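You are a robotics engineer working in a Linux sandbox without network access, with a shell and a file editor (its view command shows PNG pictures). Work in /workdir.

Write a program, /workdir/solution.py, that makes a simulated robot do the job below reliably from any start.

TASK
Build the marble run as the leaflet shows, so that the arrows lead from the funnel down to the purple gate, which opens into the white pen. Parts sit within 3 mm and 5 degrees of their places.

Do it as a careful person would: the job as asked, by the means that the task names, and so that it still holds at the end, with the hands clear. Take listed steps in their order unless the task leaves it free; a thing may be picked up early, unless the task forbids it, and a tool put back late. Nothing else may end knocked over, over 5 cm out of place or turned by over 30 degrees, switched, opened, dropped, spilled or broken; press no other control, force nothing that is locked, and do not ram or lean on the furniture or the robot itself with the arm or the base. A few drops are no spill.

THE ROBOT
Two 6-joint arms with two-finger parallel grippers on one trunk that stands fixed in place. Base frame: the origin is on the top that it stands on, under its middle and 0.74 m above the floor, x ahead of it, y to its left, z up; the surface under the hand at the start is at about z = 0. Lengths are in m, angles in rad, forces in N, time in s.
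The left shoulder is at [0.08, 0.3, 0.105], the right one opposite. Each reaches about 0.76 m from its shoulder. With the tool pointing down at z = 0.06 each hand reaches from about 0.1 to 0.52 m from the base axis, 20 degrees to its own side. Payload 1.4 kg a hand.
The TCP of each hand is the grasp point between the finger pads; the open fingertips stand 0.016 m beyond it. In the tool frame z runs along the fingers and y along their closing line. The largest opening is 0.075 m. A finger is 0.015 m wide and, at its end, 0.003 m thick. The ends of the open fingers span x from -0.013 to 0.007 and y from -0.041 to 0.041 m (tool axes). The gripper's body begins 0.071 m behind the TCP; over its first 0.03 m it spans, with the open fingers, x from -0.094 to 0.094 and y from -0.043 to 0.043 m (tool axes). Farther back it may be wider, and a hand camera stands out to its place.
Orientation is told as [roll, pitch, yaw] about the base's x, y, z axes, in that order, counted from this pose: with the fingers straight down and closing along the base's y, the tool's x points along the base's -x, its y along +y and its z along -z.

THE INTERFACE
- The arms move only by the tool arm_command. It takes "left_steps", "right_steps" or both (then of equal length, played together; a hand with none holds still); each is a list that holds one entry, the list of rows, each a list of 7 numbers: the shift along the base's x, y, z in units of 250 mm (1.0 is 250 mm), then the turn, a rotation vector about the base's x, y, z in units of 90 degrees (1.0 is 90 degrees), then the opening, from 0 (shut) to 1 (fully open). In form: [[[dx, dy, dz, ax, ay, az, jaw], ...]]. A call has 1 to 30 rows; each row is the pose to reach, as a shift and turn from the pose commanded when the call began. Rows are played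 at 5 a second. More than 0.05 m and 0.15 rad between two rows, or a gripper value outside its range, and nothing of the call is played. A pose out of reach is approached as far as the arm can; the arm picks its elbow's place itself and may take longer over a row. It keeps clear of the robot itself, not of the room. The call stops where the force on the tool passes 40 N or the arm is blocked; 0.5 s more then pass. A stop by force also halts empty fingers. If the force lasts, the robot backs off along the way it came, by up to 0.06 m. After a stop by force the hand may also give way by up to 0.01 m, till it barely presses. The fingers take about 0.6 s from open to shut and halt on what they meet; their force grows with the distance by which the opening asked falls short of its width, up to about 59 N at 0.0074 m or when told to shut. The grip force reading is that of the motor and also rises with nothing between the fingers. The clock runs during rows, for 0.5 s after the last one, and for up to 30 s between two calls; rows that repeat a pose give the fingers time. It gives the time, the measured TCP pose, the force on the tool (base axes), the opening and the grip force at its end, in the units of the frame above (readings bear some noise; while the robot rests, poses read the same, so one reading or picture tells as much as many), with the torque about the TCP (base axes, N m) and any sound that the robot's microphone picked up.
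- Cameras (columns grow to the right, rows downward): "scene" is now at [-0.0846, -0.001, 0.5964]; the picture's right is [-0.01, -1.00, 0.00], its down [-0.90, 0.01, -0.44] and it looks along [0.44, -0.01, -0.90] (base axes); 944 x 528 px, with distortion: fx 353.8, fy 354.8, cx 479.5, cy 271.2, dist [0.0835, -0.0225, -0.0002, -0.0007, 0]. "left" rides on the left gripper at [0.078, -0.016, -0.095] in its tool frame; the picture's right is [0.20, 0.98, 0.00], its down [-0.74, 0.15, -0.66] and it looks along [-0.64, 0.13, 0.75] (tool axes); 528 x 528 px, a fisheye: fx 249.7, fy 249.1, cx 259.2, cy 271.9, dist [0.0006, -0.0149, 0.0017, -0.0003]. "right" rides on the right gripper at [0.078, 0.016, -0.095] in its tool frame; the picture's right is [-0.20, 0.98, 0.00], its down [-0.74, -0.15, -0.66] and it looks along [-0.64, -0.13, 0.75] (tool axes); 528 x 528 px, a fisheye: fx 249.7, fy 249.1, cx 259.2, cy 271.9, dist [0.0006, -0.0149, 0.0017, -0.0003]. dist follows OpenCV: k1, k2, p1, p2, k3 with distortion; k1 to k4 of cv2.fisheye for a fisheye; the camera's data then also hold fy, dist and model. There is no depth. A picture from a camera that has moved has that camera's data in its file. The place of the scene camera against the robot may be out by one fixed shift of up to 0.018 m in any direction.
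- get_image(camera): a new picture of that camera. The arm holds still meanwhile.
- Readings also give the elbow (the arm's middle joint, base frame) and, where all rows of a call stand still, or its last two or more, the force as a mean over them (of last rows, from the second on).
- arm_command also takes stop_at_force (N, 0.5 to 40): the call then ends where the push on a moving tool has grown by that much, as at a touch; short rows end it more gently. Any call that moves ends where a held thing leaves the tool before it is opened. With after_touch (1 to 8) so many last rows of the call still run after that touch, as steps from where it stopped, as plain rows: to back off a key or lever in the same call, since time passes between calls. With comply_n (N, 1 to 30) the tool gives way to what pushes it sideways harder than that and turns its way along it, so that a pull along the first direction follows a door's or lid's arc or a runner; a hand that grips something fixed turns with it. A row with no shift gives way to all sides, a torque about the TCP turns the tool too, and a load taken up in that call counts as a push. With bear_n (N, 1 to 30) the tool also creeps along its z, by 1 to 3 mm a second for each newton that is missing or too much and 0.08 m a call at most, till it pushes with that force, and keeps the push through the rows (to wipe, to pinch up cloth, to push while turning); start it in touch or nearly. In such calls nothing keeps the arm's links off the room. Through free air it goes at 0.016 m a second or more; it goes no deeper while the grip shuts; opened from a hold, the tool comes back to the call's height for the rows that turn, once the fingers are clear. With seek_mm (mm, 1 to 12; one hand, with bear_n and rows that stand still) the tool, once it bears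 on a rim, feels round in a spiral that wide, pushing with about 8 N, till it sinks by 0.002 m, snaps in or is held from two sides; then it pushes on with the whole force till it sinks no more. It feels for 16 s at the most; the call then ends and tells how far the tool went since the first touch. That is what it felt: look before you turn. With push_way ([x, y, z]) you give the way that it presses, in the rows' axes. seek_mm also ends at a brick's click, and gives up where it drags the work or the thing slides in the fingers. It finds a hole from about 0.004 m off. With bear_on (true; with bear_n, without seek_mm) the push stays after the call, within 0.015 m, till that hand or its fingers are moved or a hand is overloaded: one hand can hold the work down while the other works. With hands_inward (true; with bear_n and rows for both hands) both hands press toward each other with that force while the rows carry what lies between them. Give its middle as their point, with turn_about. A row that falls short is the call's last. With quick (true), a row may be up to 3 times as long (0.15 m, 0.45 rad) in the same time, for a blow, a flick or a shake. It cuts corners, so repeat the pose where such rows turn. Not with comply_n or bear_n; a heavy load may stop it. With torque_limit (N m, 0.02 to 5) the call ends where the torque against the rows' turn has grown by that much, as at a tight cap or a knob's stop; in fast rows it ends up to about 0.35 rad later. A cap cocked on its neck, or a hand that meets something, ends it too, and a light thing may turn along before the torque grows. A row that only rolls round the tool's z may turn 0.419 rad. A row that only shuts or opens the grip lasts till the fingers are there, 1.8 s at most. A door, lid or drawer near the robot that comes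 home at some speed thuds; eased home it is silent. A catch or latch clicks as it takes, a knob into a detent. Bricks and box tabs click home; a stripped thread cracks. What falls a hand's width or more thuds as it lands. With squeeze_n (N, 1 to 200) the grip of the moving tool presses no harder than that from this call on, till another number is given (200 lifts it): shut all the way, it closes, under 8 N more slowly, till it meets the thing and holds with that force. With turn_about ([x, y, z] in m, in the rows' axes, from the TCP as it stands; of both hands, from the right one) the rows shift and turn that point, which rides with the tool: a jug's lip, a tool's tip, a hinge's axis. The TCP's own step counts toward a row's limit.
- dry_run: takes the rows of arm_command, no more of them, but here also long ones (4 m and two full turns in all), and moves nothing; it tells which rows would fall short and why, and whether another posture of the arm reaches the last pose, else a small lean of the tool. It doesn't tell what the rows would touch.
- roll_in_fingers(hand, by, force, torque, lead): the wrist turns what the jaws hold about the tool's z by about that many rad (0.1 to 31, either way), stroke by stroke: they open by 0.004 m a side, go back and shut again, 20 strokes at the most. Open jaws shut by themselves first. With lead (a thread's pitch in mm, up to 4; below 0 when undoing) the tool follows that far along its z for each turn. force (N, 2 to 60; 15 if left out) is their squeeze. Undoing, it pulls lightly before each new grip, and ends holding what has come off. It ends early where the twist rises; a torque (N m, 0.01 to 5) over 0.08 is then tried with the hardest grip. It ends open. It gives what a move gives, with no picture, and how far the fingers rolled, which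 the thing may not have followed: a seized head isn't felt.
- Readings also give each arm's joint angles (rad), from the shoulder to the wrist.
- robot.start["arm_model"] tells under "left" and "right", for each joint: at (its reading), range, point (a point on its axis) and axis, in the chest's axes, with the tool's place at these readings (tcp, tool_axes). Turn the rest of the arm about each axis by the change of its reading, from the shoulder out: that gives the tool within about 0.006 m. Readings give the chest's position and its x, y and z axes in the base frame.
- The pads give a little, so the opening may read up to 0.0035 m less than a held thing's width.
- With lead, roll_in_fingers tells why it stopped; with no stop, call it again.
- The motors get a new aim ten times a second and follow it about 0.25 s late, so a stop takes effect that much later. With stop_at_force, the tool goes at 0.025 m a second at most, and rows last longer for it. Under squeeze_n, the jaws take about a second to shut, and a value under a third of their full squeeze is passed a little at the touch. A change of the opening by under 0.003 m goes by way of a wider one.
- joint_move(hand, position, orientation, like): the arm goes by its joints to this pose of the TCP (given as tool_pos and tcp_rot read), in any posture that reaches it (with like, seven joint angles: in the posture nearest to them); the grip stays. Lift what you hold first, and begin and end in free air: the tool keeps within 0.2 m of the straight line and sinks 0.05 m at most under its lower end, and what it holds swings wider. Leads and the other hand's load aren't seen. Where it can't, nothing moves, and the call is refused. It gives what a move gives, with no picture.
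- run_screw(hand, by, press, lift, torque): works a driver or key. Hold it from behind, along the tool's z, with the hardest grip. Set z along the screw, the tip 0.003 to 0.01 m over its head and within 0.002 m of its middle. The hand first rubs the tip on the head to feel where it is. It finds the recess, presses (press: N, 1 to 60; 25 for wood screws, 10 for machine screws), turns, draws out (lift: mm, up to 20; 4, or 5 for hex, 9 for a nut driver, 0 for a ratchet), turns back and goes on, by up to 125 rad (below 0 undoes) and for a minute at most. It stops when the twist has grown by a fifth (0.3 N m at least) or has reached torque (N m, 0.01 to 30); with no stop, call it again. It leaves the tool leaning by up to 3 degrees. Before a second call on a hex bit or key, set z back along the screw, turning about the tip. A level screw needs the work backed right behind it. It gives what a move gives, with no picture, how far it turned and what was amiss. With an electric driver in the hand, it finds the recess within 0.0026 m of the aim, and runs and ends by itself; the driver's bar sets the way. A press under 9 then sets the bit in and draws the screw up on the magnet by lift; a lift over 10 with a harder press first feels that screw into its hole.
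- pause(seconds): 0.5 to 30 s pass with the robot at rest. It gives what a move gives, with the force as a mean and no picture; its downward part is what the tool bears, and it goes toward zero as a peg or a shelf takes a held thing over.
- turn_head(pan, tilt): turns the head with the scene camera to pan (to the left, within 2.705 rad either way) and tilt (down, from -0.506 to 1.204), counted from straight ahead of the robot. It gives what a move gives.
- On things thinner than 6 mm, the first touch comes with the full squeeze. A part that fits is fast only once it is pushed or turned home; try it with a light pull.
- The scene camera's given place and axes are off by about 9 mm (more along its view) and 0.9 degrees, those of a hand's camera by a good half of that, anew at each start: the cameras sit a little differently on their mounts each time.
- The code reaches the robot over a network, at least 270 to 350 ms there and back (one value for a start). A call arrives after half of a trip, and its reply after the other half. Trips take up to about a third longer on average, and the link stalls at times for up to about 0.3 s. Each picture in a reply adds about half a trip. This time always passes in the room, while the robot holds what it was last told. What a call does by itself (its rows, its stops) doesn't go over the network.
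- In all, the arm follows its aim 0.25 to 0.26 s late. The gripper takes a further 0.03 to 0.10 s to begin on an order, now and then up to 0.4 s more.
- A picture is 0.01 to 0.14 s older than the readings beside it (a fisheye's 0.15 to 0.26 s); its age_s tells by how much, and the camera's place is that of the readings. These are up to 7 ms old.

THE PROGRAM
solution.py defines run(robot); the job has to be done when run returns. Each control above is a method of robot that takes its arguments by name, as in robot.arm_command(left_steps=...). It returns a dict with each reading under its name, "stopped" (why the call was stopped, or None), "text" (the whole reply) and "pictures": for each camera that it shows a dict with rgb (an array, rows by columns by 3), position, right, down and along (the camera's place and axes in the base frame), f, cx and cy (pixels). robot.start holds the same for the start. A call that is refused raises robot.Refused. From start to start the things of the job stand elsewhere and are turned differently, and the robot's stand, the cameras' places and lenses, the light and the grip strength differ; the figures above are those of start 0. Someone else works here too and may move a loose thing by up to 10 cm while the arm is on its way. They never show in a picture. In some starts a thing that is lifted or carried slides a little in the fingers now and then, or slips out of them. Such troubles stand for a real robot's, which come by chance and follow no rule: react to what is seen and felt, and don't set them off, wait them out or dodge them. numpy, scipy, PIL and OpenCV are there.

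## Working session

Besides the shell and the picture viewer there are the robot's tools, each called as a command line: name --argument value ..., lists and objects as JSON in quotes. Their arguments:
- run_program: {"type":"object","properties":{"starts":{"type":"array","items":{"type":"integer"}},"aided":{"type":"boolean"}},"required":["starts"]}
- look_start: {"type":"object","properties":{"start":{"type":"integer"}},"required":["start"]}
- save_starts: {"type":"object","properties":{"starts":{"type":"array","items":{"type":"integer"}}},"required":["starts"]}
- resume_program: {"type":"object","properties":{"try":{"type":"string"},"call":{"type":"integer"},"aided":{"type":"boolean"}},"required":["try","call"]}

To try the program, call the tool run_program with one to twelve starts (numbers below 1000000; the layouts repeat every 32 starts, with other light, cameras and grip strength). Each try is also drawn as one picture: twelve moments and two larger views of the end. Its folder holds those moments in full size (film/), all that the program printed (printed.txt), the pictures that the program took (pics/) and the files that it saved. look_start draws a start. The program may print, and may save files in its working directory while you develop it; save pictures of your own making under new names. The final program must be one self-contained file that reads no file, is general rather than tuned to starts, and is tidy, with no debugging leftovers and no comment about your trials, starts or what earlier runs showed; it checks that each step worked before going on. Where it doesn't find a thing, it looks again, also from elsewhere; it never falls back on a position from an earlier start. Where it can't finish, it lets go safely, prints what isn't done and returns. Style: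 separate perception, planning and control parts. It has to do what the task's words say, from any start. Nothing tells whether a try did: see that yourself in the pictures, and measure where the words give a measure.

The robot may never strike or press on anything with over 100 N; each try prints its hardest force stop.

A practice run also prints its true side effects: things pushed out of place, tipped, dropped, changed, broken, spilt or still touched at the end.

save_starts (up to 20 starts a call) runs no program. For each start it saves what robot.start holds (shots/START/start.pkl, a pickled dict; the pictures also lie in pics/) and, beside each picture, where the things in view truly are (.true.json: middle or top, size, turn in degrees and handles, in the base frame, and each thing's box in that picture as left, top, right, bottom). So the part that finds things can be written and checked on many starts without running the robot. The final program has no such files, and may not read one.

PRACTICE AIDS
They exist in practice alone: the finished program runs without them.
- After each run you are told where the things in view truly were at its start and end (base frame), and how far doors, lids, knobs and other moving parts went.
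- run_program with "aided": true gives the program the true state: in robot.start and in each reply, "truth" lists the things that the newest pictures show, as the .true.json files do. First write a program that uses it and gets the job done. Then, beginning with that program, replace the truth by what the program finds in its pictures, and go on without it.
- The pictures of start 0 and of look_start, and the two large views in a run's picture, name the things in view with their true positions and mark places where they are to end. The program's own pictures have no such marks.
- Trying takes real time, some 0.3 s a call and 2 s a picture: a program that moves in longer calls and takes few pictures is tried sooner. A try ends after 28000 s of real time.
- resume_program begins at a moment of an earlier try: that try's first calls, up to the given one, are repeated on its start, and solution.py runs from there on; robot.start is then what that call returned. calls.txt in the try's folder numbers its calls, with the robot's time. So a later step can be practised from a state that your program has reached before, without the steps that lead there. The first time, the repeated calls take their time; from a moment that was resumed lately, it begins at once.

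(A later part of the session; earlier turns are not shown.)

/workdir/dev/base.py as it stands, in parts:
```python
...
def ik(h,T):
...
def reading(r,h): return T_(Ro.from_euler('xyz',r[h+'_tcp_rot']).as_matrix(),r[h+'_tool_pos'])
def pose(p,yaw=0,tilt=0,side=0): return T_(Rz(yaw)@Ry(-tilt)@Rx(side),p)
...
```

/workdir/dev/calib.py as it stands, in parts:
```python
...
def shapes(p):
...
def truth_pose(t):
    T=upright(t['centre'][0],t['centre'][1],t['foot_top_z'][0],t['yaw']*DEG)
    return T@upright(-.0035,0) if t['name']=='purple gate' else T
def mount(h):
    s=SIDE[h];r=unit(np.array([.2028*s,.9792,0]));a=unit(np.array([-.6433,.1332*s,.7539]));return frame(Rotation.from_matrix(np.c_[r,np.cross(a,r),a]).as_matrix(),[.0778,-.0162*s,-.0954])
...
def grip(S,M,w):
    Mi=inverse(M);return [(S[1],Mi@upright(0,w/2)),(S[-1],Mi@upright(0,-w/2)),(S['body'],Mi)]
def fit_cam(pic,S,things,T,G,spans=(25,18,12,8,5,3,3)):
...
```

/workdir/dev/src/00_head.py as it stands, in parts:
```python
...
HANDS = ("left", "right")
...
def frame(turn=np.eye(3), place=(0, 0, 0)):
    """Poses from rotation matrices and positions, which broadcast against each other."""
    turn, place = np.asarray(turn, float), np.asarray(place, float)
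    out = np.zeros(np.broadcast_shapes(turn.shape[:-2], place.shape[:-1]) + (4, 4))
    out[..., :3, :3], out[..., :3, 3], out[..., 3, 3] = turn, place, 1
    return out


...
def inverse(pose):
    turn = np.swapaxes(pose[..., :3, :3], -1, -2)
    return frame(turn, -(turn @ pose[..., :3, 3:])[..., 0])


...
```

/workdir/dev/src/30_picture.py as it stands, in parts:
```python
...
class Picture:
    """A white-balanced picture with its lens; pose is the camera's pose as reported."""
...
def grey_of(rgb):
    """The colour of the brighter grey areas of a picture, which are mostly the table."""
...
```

```bash
cd /workdir/dev; cat > an3.py <<'E'
from calib import *
import base as b0
P=json.load(open('P.json'));S=shapes(P)
FL=frame(np.diag([-1.,1,-1]))
for s in(5,14,30):
    L=pickle.load(open(f'/workdir/runs/007_start{s}/log.pkl','rb'))
    things=[(t['name'],truth_pose(t)) for t in L[0]['r']['truth'] if t['name'] in S]
    D=[];corr={h:np.eye(4) for h in HANDS};hist={h:[] for h in HANDS}
    for e in L:
        if e['kind'] in('rows','jm'): hist[e['h']].append(b0.ik(e['h'],b0.reading(e['r'],e['h'])))
        if e['kind']!='img' or e['cam']=='scene': continue
        h=e['cam'];pic=Picture(e['pic'],grey_of(e['pic']['rgb']))
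        T,dbg,C=fit_cam(pic,S,things,pic.pose@corr[h],grip(S,mount(h),.075))
        g=dbg[3]>.3;md=np.median(np.abs(dbg[2][g]))
        if md<.3 and g.mean()>.7: corr[h]=inverse(pic.pose)@T;D.append(dict(h=h,T=T,pose=pic.pose,hist=list(hist[h]),C=C))
        else: print('bad',s,h,md,g.mean())
    pickle.dump(D,open(f'/workdir/v/e{s}.pkl','wb'))
    for e in L: e.pop('pic',None)
    pickle.dump(L,open(f'/workdir/v/l{s}.pkl','wb'))
E
python3 an3.py; cat > an4.py <<'E'
from base import *
np.set_printoptions(precision=1,suppress=True,linewidth=170)
import cv2
C=np.full((6*150,1500,3),255,np.uint8)
for si,s in enumerate((5,14,30)):
  L=pickle.load(open(f'/workdir/v/l{s}.pkl','rb'));prev={}
  for e in L:
    if e['kind'] in('rows','jm','pause'):
        h=e['h'];c=ik(h,e['cmd'][h]);a=ik(h,reading(e['r'],h))
        if h in prev:
            pc,pa=prev[h];small=np.abs(c-pc).max()<.08
            if s==5 and h=='left' and small and e['r']['time']<45: print(e['kind'][0],len(e.get('Ts',[])),'pull',(c-pa)*1e3,'moved',(a-pa)*1e3,'left',(c-a)*1e3)
            for j in range(6):
                x=np.clip((c-pa)[j],-.045,.045) if small else np.sign((c-pa)[j])*(.047+min(abs((c-pa)[j]),1)*.003)
                cv2.circle(C,(int(250+si*500+x*4800),int(j*150+75-(c-a)[j]*2500)),2,(200,0,0) if h=='left' else (0,0,200),-1)
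        prev[h]=c,a
for j in range(6):
    C[j*150]=0;C[j*150+75]=150;C[j*150+50]=220;C[j*150+100]=220
for si in range(3): C[:,si*500]=0;C[:,si*500+250]=150;C[:,si*500+298]=220;C[:,si*500+202]=220
cv2.imwrite('/workdir/v/z.png',C)
E
python3 an4.py
```

```text
bad 14 left 0.31669782102108 0.8124352331606217
bad 14 left 0.3091069608926773 0.8779264214046822
bad 30 right 0.3212553560733795 0.7709923664122137
bad 30 right 0.3123738467693329 0.7665615141955836
bad 30 right 0.316243514418602 0.8484848484848485
bad 30 right 0.3046867400407791 0.7971656333038086
bad 30 right 0.3143470883369446 0.7991341991341991
bad 30 right 0.30017270147800446 0.8031358885017421
bad 30 right 0.3019736260175705 0.7886323268206039
bad 30 right 0.30489382147789 0.8527180783817951
r 1 pull [-8.4 15.8 12.9 -8.3  9.6  3.5] moved [-4.   5.8  3.3  0.9  1.3  0.9] left [-4.4 10.   9.6 -9.2  8.2  2.6]
r 2 pull [-13.3   8.    3.8  -2.    8.8  -3.3] moved [-5.6  0.7  1.5 -0.4 -3.2 -3.2] left [-7.7  7.4  2.3 -1.6 12.  -0.1]
r 1 pull [-17.1   4.3   2.4  -4.9  31.5  20. ] moved [-13.2   0.   -0.4   0.4  26.4  15.4] left [-3.8  4.3  2.8 -5.3  5.1  4.7]
r 2 pull [-36.4 -18.4   0.7 -10.3   8.3   9. ] moved [-33.3  -9.3   0.5  -2.1   1.8   4.5] left [-3.1 -9.1  0.2 -8.3  6.5  4.5]
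r 1 pull [ 22.3 -22.4  -4.4  16.2  16.2  17.8] moved [ 20.6 -18.6   0.5   9.3   4.   11. ] left [ 1.8 -3.9 -4.9  7.  12.1  6.7]
r 2 pull [ -4.4 -23.6  -2.9   8.3  -6.3  -6.9] moved [ -2.7 -22.    1.2   1.   -1.4  -7.7] left [-1.7 -1.7 -4.1  7.3 -4.9  0.8]
r 1 pull [ -2.6 -13.   -5.3   8.4  -4.3  -9.4] moved [-0.5 -6.8  0.3  0.5 -0.3 -1.5] left [-2.  -6.2 -5.5  7.9 -4.1 -7.9]
r 2 pull [  5.1   4.5  -1.7  -1.9   6.9 -17.9] moved [  2.9   0.    0.6  -0.4   2.6 -13.6] left [ 2.2  4.5 -2.3 -1.5  4.3 -4.3]
p 0 pull [ 2.2  4.5 -2.3 -1.5  4.3 -4.3] moved [ 0.3 -0.2  0.2  0.1 -0.2 -0.3] left [ 1.9  4.7 -2.5 -1.6  4.5 -4.1]
r 1 pull [ 15.8  21.5 -24.6   8.2  17.9   0.5] moved [ 6.2  7.9 -3.2 -0.5 12.3  1.3] left [  9.6  13.6 -21.4   8.7   5.6  -0.9]
```

View /workdir/v/z.png

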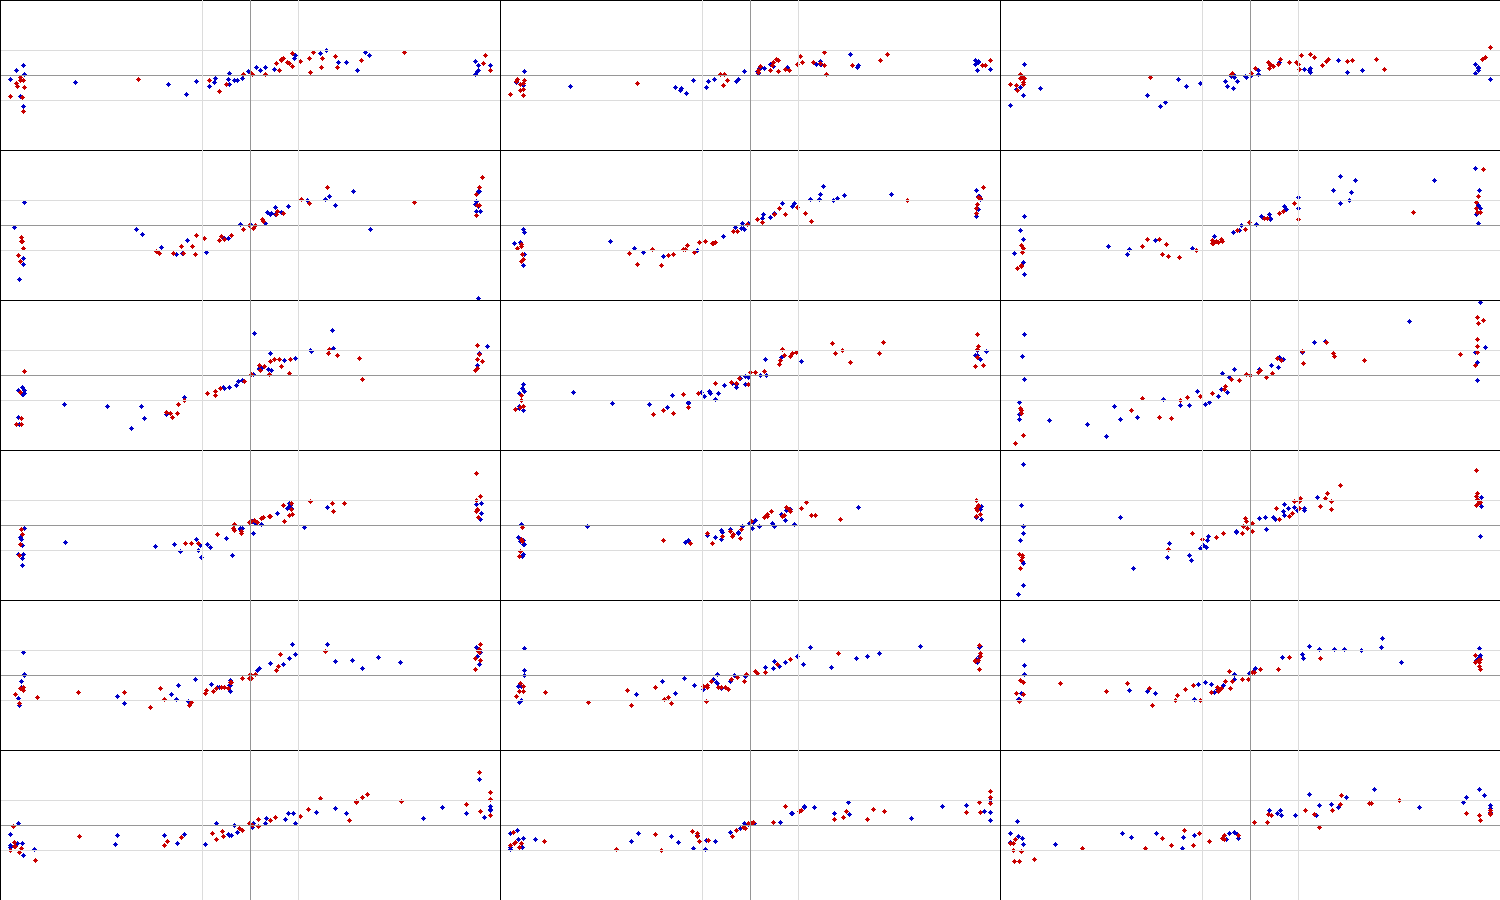

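```bash
cd /workdir; ls; ls dev dev/src v runs; wc -l dev/*.py dev/src/*.py; cat dev/base.py
```

```text
dev
pics
runs
shots
solution.py
start0
v
dev:
P.json
__pycache__
an1.py
an2.py
an3.py
an4.py
base.py
calib.py
calib2.py
col.py
kin0.py
leaf.py
leaf2.py
mont.py
sheet.py
src
survey.py
tri.py
z2.py
zoom.py

dev/src:
00_head.py
10_shape.py
30_picture.py

runs:
002_start1
004_start0
005_start0
006_start0
007_start14
007_start30
007_start5

v:
all.jpg
c5.pkl
col.png
e14.pkl
e30.pkl
e5.pkl
l14.pkl
l30.pkl
l5.pkl
l5.png
leafs.jpg
m0.jpg
m1.jpg
m2.jpg
m3.jpg
m4.jpg
m5.jpg
m6.jpg
m7.jpg
s.jpg
s1.jpg
z.jpg
z.png
   10 dev/an1.py
   34 dev/an2.py
   19 dev/an3.py
   20 dev/an4.py
   72 dev/base.py
   66 dev/calib.py
   47 dev/calib2.py
   36 dev/col.py
   21 dev/kin0.py
    9 dev/leaf.py
   11 dev/leaf2.py
    5 dev/mont.py
   15 dev/sheet.py
   13 dev/survey.py
   15 dev/tri.py
   11 dev/z2.py
   14 dev/zoom.py
  106 dev/src/00_head.py
  103 dev/src/10_shape.py
  200 dev/src/30_picture.py
  827 total
import numpy as np, pickle
from scipy.spatial.transform import Rotation as Ro
SIDE={'left':1.,'right':-1.}
FLIP=np.diag([-1.,1.,-1.])
def Rx(a): c,s=np.cos(a),np.sin(a); return np.array([[1,0,0],[0,c,-s],[0,s,c]])
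def Ry(a): c,s=np.cos(a),np.sin(a); return np.array([[c,0,s],[0,1,0],[-s,0,c]])
def Rz(a): c,s=np.cos(a),np.sin(a); return np.array([[c,-s,0],[s,c,0],[0,0,1]])
def T_(R,p):
    T=np.eye(4);T[:3,:3]=R;T[:3,3]=p;return T
def canon(h,q):
    s=SIDE[h]; return np.array([-s*q[0],q[1],q[3]-np.pi/2,q[4]-np.pi/2,s*(q[5]-np.pi/2),s*q[6]])
def fk(h,a):
    R=Rz(a[0]);p=np.array([.06,.3*SIDE[h],.105])+R@[.02,0,0]
    R=R@Ry(a[1]);p=p+R@[0,0,.264]
    R=R@Ry(a[2]);p=p+R@[.245,0,.06]
    R=R@Ry(a[3]);p=p+R@[0,0,-.074]
    R=R@Rx(a[4])@Rz(a[5]);p=p+R@[-.044,0,-.1663]
    return T_(R,p)
def ik(h,T):
    G=T[:3,:3];W=T[:3,3]+G@[.044,0,.1663]-[.06,.3*SIDE[h],.105]
    a0=np.arctan2(W[1],W[0]);M=Rz(-a0)@G
    a4=-np.arcsin(M[1,2]);phi=np.arctan2(M[0,2],M[2,2]);a5=np.arctan2(M[1,0],M[1,1])
    x=np.hypot(W[0],W[1])-.02+.074*np.sin(phi);z=W[2]+.074*np.cos(phi)
    l1=.264;l2=np.hypot(.245,.06);d2=x*x+z*z
    c=(d2-l1*l1-l2*l2)/(2*l1*l2)
    if abs(c)>1: return None
    e=np.arccos(c);a1=np.arctan2(x,z)-np.arctan2(l2*np.sin(e),l1+l2*c);a2=e-np.arctan2(.245,.06)
    return np.array([a0,a1,a2,phi-a1-a2,a4,a5])
LO=np.array([-2.58,-1.535,.035-np.pi/2,-1.535-np.pi/2,-1.535,-2.059]);HI=np.array([2.58,2.059,3.054-np.pi/2,1.535-np.pi/2,1.535,2.059])
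def ok(a): return a is not None and (a>LO).all() and (a<HI).all()
def reading(r,h): return T_(Ro.from_euler('xyz',r[h+'_tcp_rot']).as_matrix(),r[h+'_tool_pos'])
def pose(p,yaw=0,tilt=0,side=0): return T_(Rz(yaw)@Ry(-tilt)@Rx(side),p)
def radial(h,p): return np.arctan2(p[1]-.3*SIDE[h],p[0]-.06)
class Bot:
    def __init__(s,robot):
        s.r=robot;s.last=robot.start;s.log=[];s.cmd={};s.jaw={'left':1.,'right':1.}
    def rec(s,kind,r,**k):
        if 'time' in r: s.last=r
        d={a:b for a,b in r.items() if a!='pictures'}
        s.log.append(dict(kind=kind,r=d,cmd={h:T.copy() for h,T in s.cmd.items()},jaw=dict(s.jaw),**k))
        return r
    def jm(s,h,T):
        r=s.r.joint_move(hand=h,position=T[:3,3].tolist(),orientation=Ro.from_matrix(T[:3,:3]).as_euler('xyz').tolist())
        s.cmd[h]=T.copy();return s.rec('jm',r,h=h)
    def rows(s,h,Ts,jaw=None,**k):
        C=s.cmd[h]
        if jaw is not None: s.jaw[h]=jaw
        rows=[list((T[:3,3]-C[:3,3])/.25)+list(Ro.from_matrix(T[:3,:3]@C[:3,:3].T).as_rotvec()/(np.pi/2))+[s.jaw[h]] for T in Ts]
        r=s.r.arm_command(**{h+'_steps':[[[float(x) for x in w] for w in rows]]},**k)
        s.cmd[h]=Ts[-1].copy()
        if r['stopped'] or 'out of reach' in r['text']: print('!!',r['stopped'],[l for l in r['text'].split('\n') if 'reach' in l])
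        return s.rec('rows',r,h=h,Ts=Ts,k=k)
    def line(s,h,T,jaw=None,step=.04,hold=0,**k):
        C=s.cmd[h];rv=Ro.from_matrix(T[:3,:3]@C[:3,:3].T).as_rotvec();d=T[:3,3]-C[:3,3]
        n=int(max(1,np.ceil(np.linalg.norm(d)/step),np.ceil(np.linalg.norm(rv)/.13)))
        Ts=[T_(Ro.from_rotvec(rv*i/n).as_matrix()@C[:3,:3],C[:3,3]+d*i/n) for i in range(1,n+1)]+[T]*hold
        for i in range(0,len(Ts),30): r=s.rows(h,Ts[i:i+30],jaw,**k)
        return r
    def go(s,h,T,jaw=None,**k):
        a=ik(h,s.cmd[h]);b=ik(h,T)
        if not ok(b): print('not reachable',T[:3,3],b);return None
        n=1
        while True:
            Ts=[fk(h,a+(b-a)*i/n) for i in range(n+1)]
            if all(np.linalg.norm(A[:3,3]-B[:3,3])<.048 and Ro.from_matrix(A[:3,:3]@B[:3,:3].T).magnitude()<.145 for A,B in zip(Ts,Ts[1:])): break
            n+=1
        Ts=Ts[1:]
        for i in range(0,len(Ts),30): r=s.rows(h,Ts[i:i+30],jaw,**k)
        return r
    def img(s,c,tag=''):
        r=s.r.get_image(camera=c);s.rec('img',r,cam=c,pic=r['pictures'][c],tag=tag,read={k:v for k,v in s.last.items() if k!='pictures'});return r['pictures'][c]
    def save(s): pickle.dump(s.log,open('log.pkl','wb'))
```

```bash
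cd /workdir; cat dev/src/00_head.py dev/src/10_shape.py dev/src/30_picture.py
```

```text
"""Builds the marble run of the leaflet with two soft arms and three cameras.

The file has five parts: geometry and models (the kit, the arms), perception (fits those models
to pictures), planning (grasps, hand-overs, paths), control (arm motion) and the job itself.
Lengths are in m and angles in rad; poses are 4 x 4 matrices in the base frame.
"""
import itertools
from dataclasses import dataclass, field

import cv2
import numpy as np
from scipy.spatial import ConvexHull
from scipy.spatial.transform import Rotation

MM = 1e-3
DEG = np.pi / 180
UP = np.array([0.0, 0.0, 1.0])
HANDS = ("left", "right")
SIDE = {"left": 1.0, "right": -1.0}


# ======================================================================================
# Geometry
# ======================================================================================

def axis_turn(axis, angle):
    """Rotation matrices about the x (0), y (1) or z (2) axis; angle may be an array."""
    angle = np.asarray(angle, float)
    i, j = (axis + 1) % 3, (axis + 2) % 3
    out = np.zeros(angle.shape + (3, 3))
    out[..., axis, axis] = 1
    out[..., i, i] = out[..., j, j] = np.cos(angle)
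    out[..., j, i] = np.sin(angle)
    out[..., i, j] = -out[..., j, i]
    return out


def frame(turn=np.eye(3), place=(0, 0, 0)):
    """Poses from rotation matrices and positions, which broadcast against each other."""
    turn, place = np.asarray(turn, float), np.asarray(place, float)
    out = np.zeros(np.broadcast_shapes(turn.shape[:-2], place.shape[:-1]) + (4, 4))
    out[..., :3, :3], out[..., :3, 3], out[..., 3, 3] = turn, place, 1
    return out


def upright(x, y, z=0.0, yaw=0.0):
    return frame(axis_turn(2, yaw), np.stack(np.broadcast_arrays(x, y, z), -1))


def inverse(pose):
    turn = np.swapaxes(pose[..., :3, :3], -1, -2)
    return frame(turn, -(turn @ pose[..., :3, 3:])[..., 0])


def carry(pose, points):
    """Points (n x 3) given in the axes of one or many poses, in the outer frame."""
    return points @ np.swapaxes(pose[..., :3, :3], -1, -2) + pose[..., None, :3, 3]


def shifted(pose, shift):
    return frame(pose[..., :3, :3], pose[..., :3, 3] + shift)


def twist_pose(twist):
    """The pose of a shift and a rotation vector, given as six numbers."""
    return frame(Rotation.from_rotvec(twist[3:]).as_matrix(), twist[:3])


def pose_twist(pose):
    return np.r_[pose[:3, 3], Rotation.from_matrix(pose[:3, :3]).as_rotvec()]


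def pose_step(start, end):
    """Shift and rotation vector, in base axes, that lead from one pose to another."""
    return np.r_[end[:3, 3] - start[:3, 3], Rotation.from_matrix(end[:3, :3] @ start[:3, :3].T).as_rotvec()]


def stepped(pose, step):
    return frame(Rotation.from_rotvec(step[3:]).as_matrix() @ pose[:3, :3], pose[:3, 3] + step[:3])


def yaw_of(pose):
    return np.arctan2(pose[..., 1, 0], pose[..., 0, 0])


def lean_of(pose):
    return np.arccos(np.clip(pose[..., 2, 2], -1, 1))


def wrap(angle):
    return (angle + np.pi) % (2 * np.pi) - np.pi


def length(vectors):
    return np.sqrt((vectors * vectors).sum(-1))


def unit(vectors):
    return vectors / np.maximum(length(vectors), 1e-12)[..., None]


def ramp(value, low, high):
    """0 at low, 1 at high and clipped beyond; low may be the larger one."""
    return np.clip((value - low) / (high - low), 0, 1)


# ======================================================================================
# Models: shapes
# ======================================================================================

COLOURS = ("none", "red", "orange", "brown", "tan", "yellow", "green", "blue", "purple",
           "white", "cream", "black", "hole")
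COLOUR = {name: index for index, name in enumerate(COLOURS)}
EDGE_SPACING = 1.5 * MM


class Shape:
    """A union of upright truncated cones and convex hulls, each of one colour.

    cones: (colour, x, y, z0, z1, r0, r1); hulls: (colour, corners).
    """

    def __init__(self, cones=(), hulls=()):
        self.cones = np.array([cone[1:] for cone in cones], float).reshape(-1, 6)
        self.colours = np.array([COLOUR[solid[0]] for solid in (*cones, *hulls)])
        rings = sorted({(x, y, z, r) for x, y, z0, z1, r0, r1 in self.cones for z, r in ((z0, r0), (z1, r1))})
        edges = [self._ring(*ring) for ring in rings]
        self.planes = []
        for _, corners in hulls:
            planes, creases = self._hull(np.array(corners, float))
            self.planes.append(planes)
            edges += [self._line(*crease) for crease in creases]
        self.points, self.tangents = (np.concatenate(column) for column in zip(*edges))
        self.middle = (self.points.min(0) + self.points.max(0)) / 2
        self.reach = length(self.points - self.middle).max() + MM

    @staticmethod
    def _ring(x, y, z, radius):
        angle = np.linspace(0, 2 * np.pi, max(6, int(2 * np.pi * radius / EDGE_SPACING)), endpoint=False)
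        cos, sin, zero = np.cos(angle), np.sin(angle), 0 * angle
        return np.c_[x + radius * cos, y + radius * sin, z + zero], np.c_[-sin, cos, zero]

    @staticmethod
    def _line(start, end):
        count = max(1, int(length(end - start) / EDGE_SPACING))
        along = (np.arange(count)[:, None] + 0.5) / count
        return start + along * (end - start), np.tile(unit(end - start), (count, 1))

    @staticmethod
    def _hull(corners):
        hull = ConvexHull(corners)
        creases = [corners[np.delete(face, k)] for i, face in enumerate(hull.simplices)
                   for k, j in enumerate(hull.neighbors[i])
                   if i < j and hull.equations[i, :3] @ hull.equations[j, :3] < 0.9999]
        return np.unique(hull.equations.round(8), axis=0), creases

    def edges(self, eye):
        """Points and tangents of all edges, with the cones' flanks as seen from eye."""
        edges = [(self.points, self.tangents)]
        for x, y, z0, z1, r0, r1 in self.cones:
            cos = (r0 + (r1 - r0) * (eye[2] - z0) / (z1 - z0)) / max(np.hypot(eye[0] - x, eye[1] - y), 1e-6)
            if abs(cos) < 1 and z1 - z0 > MM:
                for angle in np.arctan2(eye[1] - y, eye[0] - x) + np.arccos(cos) * np.array([-1, 1]):
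                    out = np.array([np.cos(angle), np.sin(angle), 0])
                    edges.append(self._line(np.array([x, y, z0]) + r0 * out, np.array([x, y, z1]) + r1 * out))
        return (np.concatenate(column) for column in zip(*edges))

    def cast(self, eye, rays):
        """Distance to, and colour of, what unit rays from eye meet first (inf if nothing)."""
        with np.errstate(divide="ignore", invalid="ignore"):
            hits = np.column_stack([self._cast_cones(eye, rays)]
                                   + [self._cast_hull(planes, eye, rays) for planes in self.planes])
        return hits.min(1), self.colours[hits.argmin(1)]

    def _cast_cones(self, eye, rays):
        x, y, z0, z1, r0, r1 = self.cones.T
        ex, ey, (dx, dy, dz) = eye[0] - x, eye[1] - y, rays.T[:, :, None]
        slope = (r1 - r0) / (z1 - z0)
        radius = r0 + slope * (eye[2] - z0)
        a = dx * dx + dy * dy - (slope * dz) ** 2
        b = ex * dx + ey * dy - radius * slope * dz
        root = np.sqrt(b * b - a * (ex * ex + ey * ey - radius * radius))
        first = np.full(a.shape, np.inf)
        for t in ((-b - root) / a, (-b + root) / a):
            z = eye[2] + t * dz
            first = np.where((t > 0) & (t < first) & (z >= z0) & (z <= z1), t, first)
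        for z, r in ((z0, r0), (z1, r1)):
            t = (z - eye[2]) / dz
            first = np.where((t > 0) & (t < first) & ((ex + t * dx) ** 2 + (ey + t * dy) ** 2 <= r * r), t, first)
        return first

    @staticmethod
    def _cast_hull(planes, eye, rays):
        rate = rays @ planes[:, :3].T + 1e-12
        t = -(planes[:, :3] @ eye + planes[:, 3]) / rate
        enter, leave = np.where(rate < 0, t, -np.inf).max(1), np.where(rate > 0, t, np.inf).min(1)
        return np.where((enter < leave) & (enter > 0), enter, np.inf)


def box(colour, xs, ys, zs):
    return colour, np.array(list(itertools.product(xs, ys, zs))) * MM


def lathe(colour, profile, x=0.0, y=0.0):
    """Cones of a turned body; profile lists (height, radius) upward, in mm."""
    return [(colour, *(MM * np.array([x, y, z0, z1, r0, r1])))
            for (z0, r0), (z1, r1) in zip(profile, profile[1:]) if z1 > z0]


# ======================================================================================
# Perception: pictures
# ======================================================================================

# Hue in degrees (rising, then falling flank) and saturation (rising, then falling flank).
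COLOUR_RANGE = {
    "red": (-20, -10, 10, 14, 0.25, 0.40, 2.0, 3.0),
    "orange": (10, 14, 25, 28, 0.52, 0.64, 2.0, 3.0),
    "brown": (8, 13, 26, 30, 0.16, 0.27, 0.66, 0.76),
    "tan": (25, 29, 38, 41, 0.22, 0.33, 0.80, 1.10),
    "yellow": (35, 39, 50, 58, 0.42, 0.58, 2.0, 3.0),
    "green": (80, 100, 150, 170, 0.18, 0.32, 2.0, 3.0),
    "blue": (195, 210, 240, 249, 0.18, 0.32, 2.0, 3.0),
    "purple": (243, 252, 285, 300, 0.18, 0.32, 2.0, 3.0),
}
FISHEYE_RIM = 1.05


def likeness(colour, rgb):
    """How well white-balanced values (the table is 1) match a named colour, from 0 to 1."""
    hsv = cv2.cvtColor(np.ascontiguousarray(rgb, np.float32).reshape(-1, 1, 3), cv2.COLOR_RGB2HSV)
    hue, saturation, value = np.moveaxis(hsv.reshape(rgb.shape), -1, 0)
    if colour in COLOUR_RANGE:
        h0, h1, h2, h3, s0, s1, s2, s3 = COLOUR_RANGE[colour]
        hue = (hue + 40) % 360 - 40
        return (ramp(hue, h0, h1) * ramp(hue, h3, h2) * ramp(saturation, s0, s1) * ramp(saturation, s3, s2)
                * ramp(value, 0.04, 0.10))
    if colour == "black":
        return ramp(value, 0.75, 0.55) * ramp(saturation * value, 0.22, 0.12)
    return ramp(saturation, 0.42, 0.26) * ramp(value, 0.25, 0.45)


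class Picture:
    """A white-balanced picture with its lens; pose is the camera's pose as reported."""

    def __init__(self, data, white):
        self.rgb = data["rgb"].astype(np.float32) / np.float32(white)
        self.height, self.width = self.rgb.shape[:2]
        self.focal = np.array([data["f"], data["fy"]])
        self.centre = np.array([data["cx"], data["cy"]])
        self.dist = np.asarray(data["dist"], float)
        self.fisheye = data["model"] == "fisheye"
        axes = np.column_stack([data["right"], data["down"], data["along"]])
        self.pose = frame(Rotation.from_matrix(axes).as_matrix(), data["position"])
        self._maps = {}

    def project(self, points):
        """Pixels of points given in the camera's axes."""
        x, y, z = np.moveaxis(points, -1, 0)
        if self.fisheye:
            rho = np.hypot(x, y) + 1e-12
            theta = np.arctan2(rho, z)
            scale = theta * np.polyval(np.r_[self.dist[::-1], 1], theta * theta) / rho
            x, y = x * scale, y * scale
        else:
            k1, k2, p1, p2, k3 = self.dist
            x, y = x / np.maximum(z, 1e-3), y / np.maximum(z, 1e-3)
            r2 = np.minimum(x * x + y * y, 3.2)
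            scale = 1 + r2 * (k1 + r2 * (k2 + r2 * k3))
            x, y = (x * scale + 2 * p1 * x * y + p2 * (r2 + 2 * x * x),
                    y * scale + 2 * p2 * x * y + p1 * (r2 + 2 * y * y))
        return np.stack([x, y], -1) * self.focal + self.centre

    def slopes(self, points):
        """Derivatives (n x 2 x 3) of the pixels by the points."""
        steps = 1e-6 * np.eye(3)
        return np.swapaxes(self.project(points[:, None] + steps) - self.project(points)[:, None], 1, 2) / 1e-6

    def shows(self, points, margin=3):
        pixels = self.project(points)
        inside = (pixels > margin).all(-1) & (pixels < np.array([self.width, self.height]) - 1 - margin).all(-1)
        rim = FISHEYE_RIM - margin / self.focal[0] if self.fisheye else 1.1
        return inside & (points[..., 2] > np.cos(rim) * length(points))

    def sample(self, pixels, layer=None):
        """The picture, or a layer of its size, at pixels (any shape, then 2)."""
        layer = self.rgb if layer is None else layer
        flat = pixels.reshape(-1, 2).astype(np.float32)
        rows = np.pad(flat, ((0, -len(flat) % 1024 or 1024), (0, 0))).reshape(-1, 1024, 2)
        values = cv2.remap(layer, rows, None, cv2.INTER_LINEAR, borderMode=cv2.BORDER_REPLICATE)
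        return values.reshape(-1, *layer.shape[2:])[:len(flat)].reshape(pixels.shape[:-1] + layer.shape[2:])

    def colour_map(self, colour):
        if colour not in self._maps:
            self._maps[colour] = likeness(colour, cv2.GaussianBlur(self.rgb, (0, 0), 0.7)).astype(np.float32)
        return self._maps[colour]


def grey_of(rgb):
    """The colour of the brighter grey areas of a picture, which are mostly the table."""
    values = rgb[::3, ::3].reshape(-1, 3).astype(float)
    top = values.max(1)
    values = values[(top - values.min(1) < 0.25 * top) & (top > 0.45 * np.percentile(top, 90))]
    low, high = np.percentile(values.sum(1), [50, 90])
    return np.median(values[(values.sum(1) >= low) & (values.sum(1) <= high)], 0)


def cast(bodies, rays):
    """Distance, colour and body index of what the rays of a camera meet first.

    bodies: (shape, pose in the camera's axes).
    """
    depth, colour, owner = np.full(len(rays), np.inf), np.zeros(len(rays), int), np.full(len(rays), -1)
    for index, (shape, pose) in enumerate(bodies):
        middle = pose[:3, :3] @ shape.middle + pose[:3, 3]
        along = rays @ middle
        near = np.flatnonzero((middle @ middle - along ** 2 < shape.reach ** 2) & (along > -shape.reach))
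        if len(near):
            distance, met = shape.cast(inverse(pose)[:3, 3], rays[near] @ pose[:3, :3])
            first = distance < depth[near]
            depth[near[first]], colour[near[first]], owner[near[first]] = distance[first], met[first], index
    return depth, colour, owner


@dataclass
class Outline:
    """Points on the colour borders that a set of bodies should show."""
    body: np.ndarray      # index of the body
    point: np.ndarray     # in that body's axes
    normal: np.ndarray    # in the picture, from the inner to the outer colour
    inner: np.ndarray
    outer: np.ndarray

    def __getitem__(self, keep):
        return Outline(*(column[keep] for column in vars(self).values()))

    def __len__(self):
        return len(self.body)

    def seen_from(self, poses):
        """The points in the camera's axes, for the bodies' poses in those axes."""
        poses = np.asarray(poses)[self.body]
        return np.einsum("nij,nj->ni", poses[:, :3, :3], self.point) + poses[:, :3, 3]


def outline(picture, bodies, wanted, spacing=3.0):
    """The visible colour borders of the wanted bodies, a point about every spacing pixels."""
    found = [(np.zeros(0, int), np.zeros((0, 3)), np.zeros((0, 3)), np.zeros((0, 3)))]
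    for index in wanted:
        shape, pose = bodies[index]
        eye = inverse(pose)[:3, 3]
        points, tangents = shape.edges(eye)
        share = np.minimum(1, EDGE_SPACING * picture.focal[0] / length(points - eye) / spacing)
        keep = np.diff(np.floor(np.cumsum(share)), prepend=0) > 0
        found.append((np.full(keep.sum(), index), points[keep], carry(pose, points[keep]),
                      tangents[keep] @ pose[:3, :3].T))
    body, point, spot, tangent = (np.concatenate(column) for column in zip(*found))
    keep = picture.shows(spot) & (length(np.cross(unit(spot), tangent)) > 0.2)
    keep[keep] = cast(bodies, unit(spot[keep]))[0] > length(spot[keep]) - 0.3 * MM
    body, point, spot, tangent = body[keep], point[keep], spot[keep], tangent[keep]
    across = unit(np.cross(spot, tangent))
    sides = np.concatenate([unit(unit(spot) + sign * 4e-4 * across) for sign in (-1, 1)])
    depth, colour, owner = (column.reshape(2, -1) for column in cast(bodies, sides))
    own = np.where(owner == body, np.abs(depth - length(spot)), np.inf)
    inner = np.where(own.max(0) < 3 * MM, colour.argmax(0), own.argmin(0))
    rows = np.arange(len(body))
    slopes = picture.slopes(spot)
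    along = unit(np.einsum("nij,nj->ni", slopes, tangent))
    normal = np.c_[-along[:, 1], along[:, 0]]
    normal *= (np.sign(np.einsum("ni,nij,nj->n", normal, slopes, across)) * (1 - 2 * inner))[:, None]
    result = Outline(body, point, normal, colour[inner, rows], colour[1 - inner, rows])
    return result[(own.min(0) < 6 * MM) & (result.inner != result.outer)]


def border_match(inner, outer, inside, outside):
    """How well the values on the two sides of a border suit the colours expected there."""
    brighter = (outside.sum(-1) - inside.sum(-1)) / (outside.sum(-1) + inside.sum(-1) + 0.05)
    if inner == "hole":
        return likeness(outer, outside) * ramp(brighter, 0.04, 0.16)
    if inner == "black":
        return likeness(inner, inside) * ramp(brighter, 0.05, 0.25)
    if inner in ("white", "cream") and outer in COLOUR_RANGE:
        return likeness(inner, inside) * likeness(outer, outside)
    if inner in ("white", "cream"):
        return likeness(inner, inside)
    own = likeness(inner, inside)
    return own * ramp(own - likeness(inner, outside), 0.1, 0.7)


def find_edges(picture, borders, pixels, span):
    """Looks span pixels along each normal; gives the offset of the edge and its quality."""
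    steps = np.arange(-span - 3, span + 4)
    profile = picture.sample(pixels[:, None] + steps[:, None] * borders.normal[:, None])
    grey = profile.mean(-1, keepdims=True)
    tones = np.concatenate([0.6 * grey, profile - grey], -1)
    change = length(tones[:, 2:] - tones[:, :-2])[:, 1:-1]
    before, here, after = change[:, :-2], change[:, 1:-1], change[:, 2:]
    contrast = here / (0.1 + grey[:, 1:-5, 0] + grey[:, 5:-1, 0])
    match = np.zeros(here.shape)
    for inner, outer in set(zip(borders.inner, borders.outer)):
        rows = (borders.inner == inner) & (borders.outer == outer)
        match[rows] = border_match(COLOURS[inner], COLOURS[outer], profile[rows, 1:-5], profile[rows, 5:-1])
    quality = match * ramp(contrast, 0.008, 0.04) * ((here >= before) & (here > after))
    rank = quality * np.sqrt(contrast) * np.exp(-0.5 * (steps[3:-3] / span) ** 2)
    rows, best = np.arange(len(pixels)), rank.argmax(1)
    before, here, after = before[rows, best], here[rows, best], after[rows, best]
    fine = 0.5 * (after - before) / np.maximum(2 * here - before - after, 1e-6)
    return best - span + np.clip(fine, -0.5, 0.5), quality[rows, best]
```

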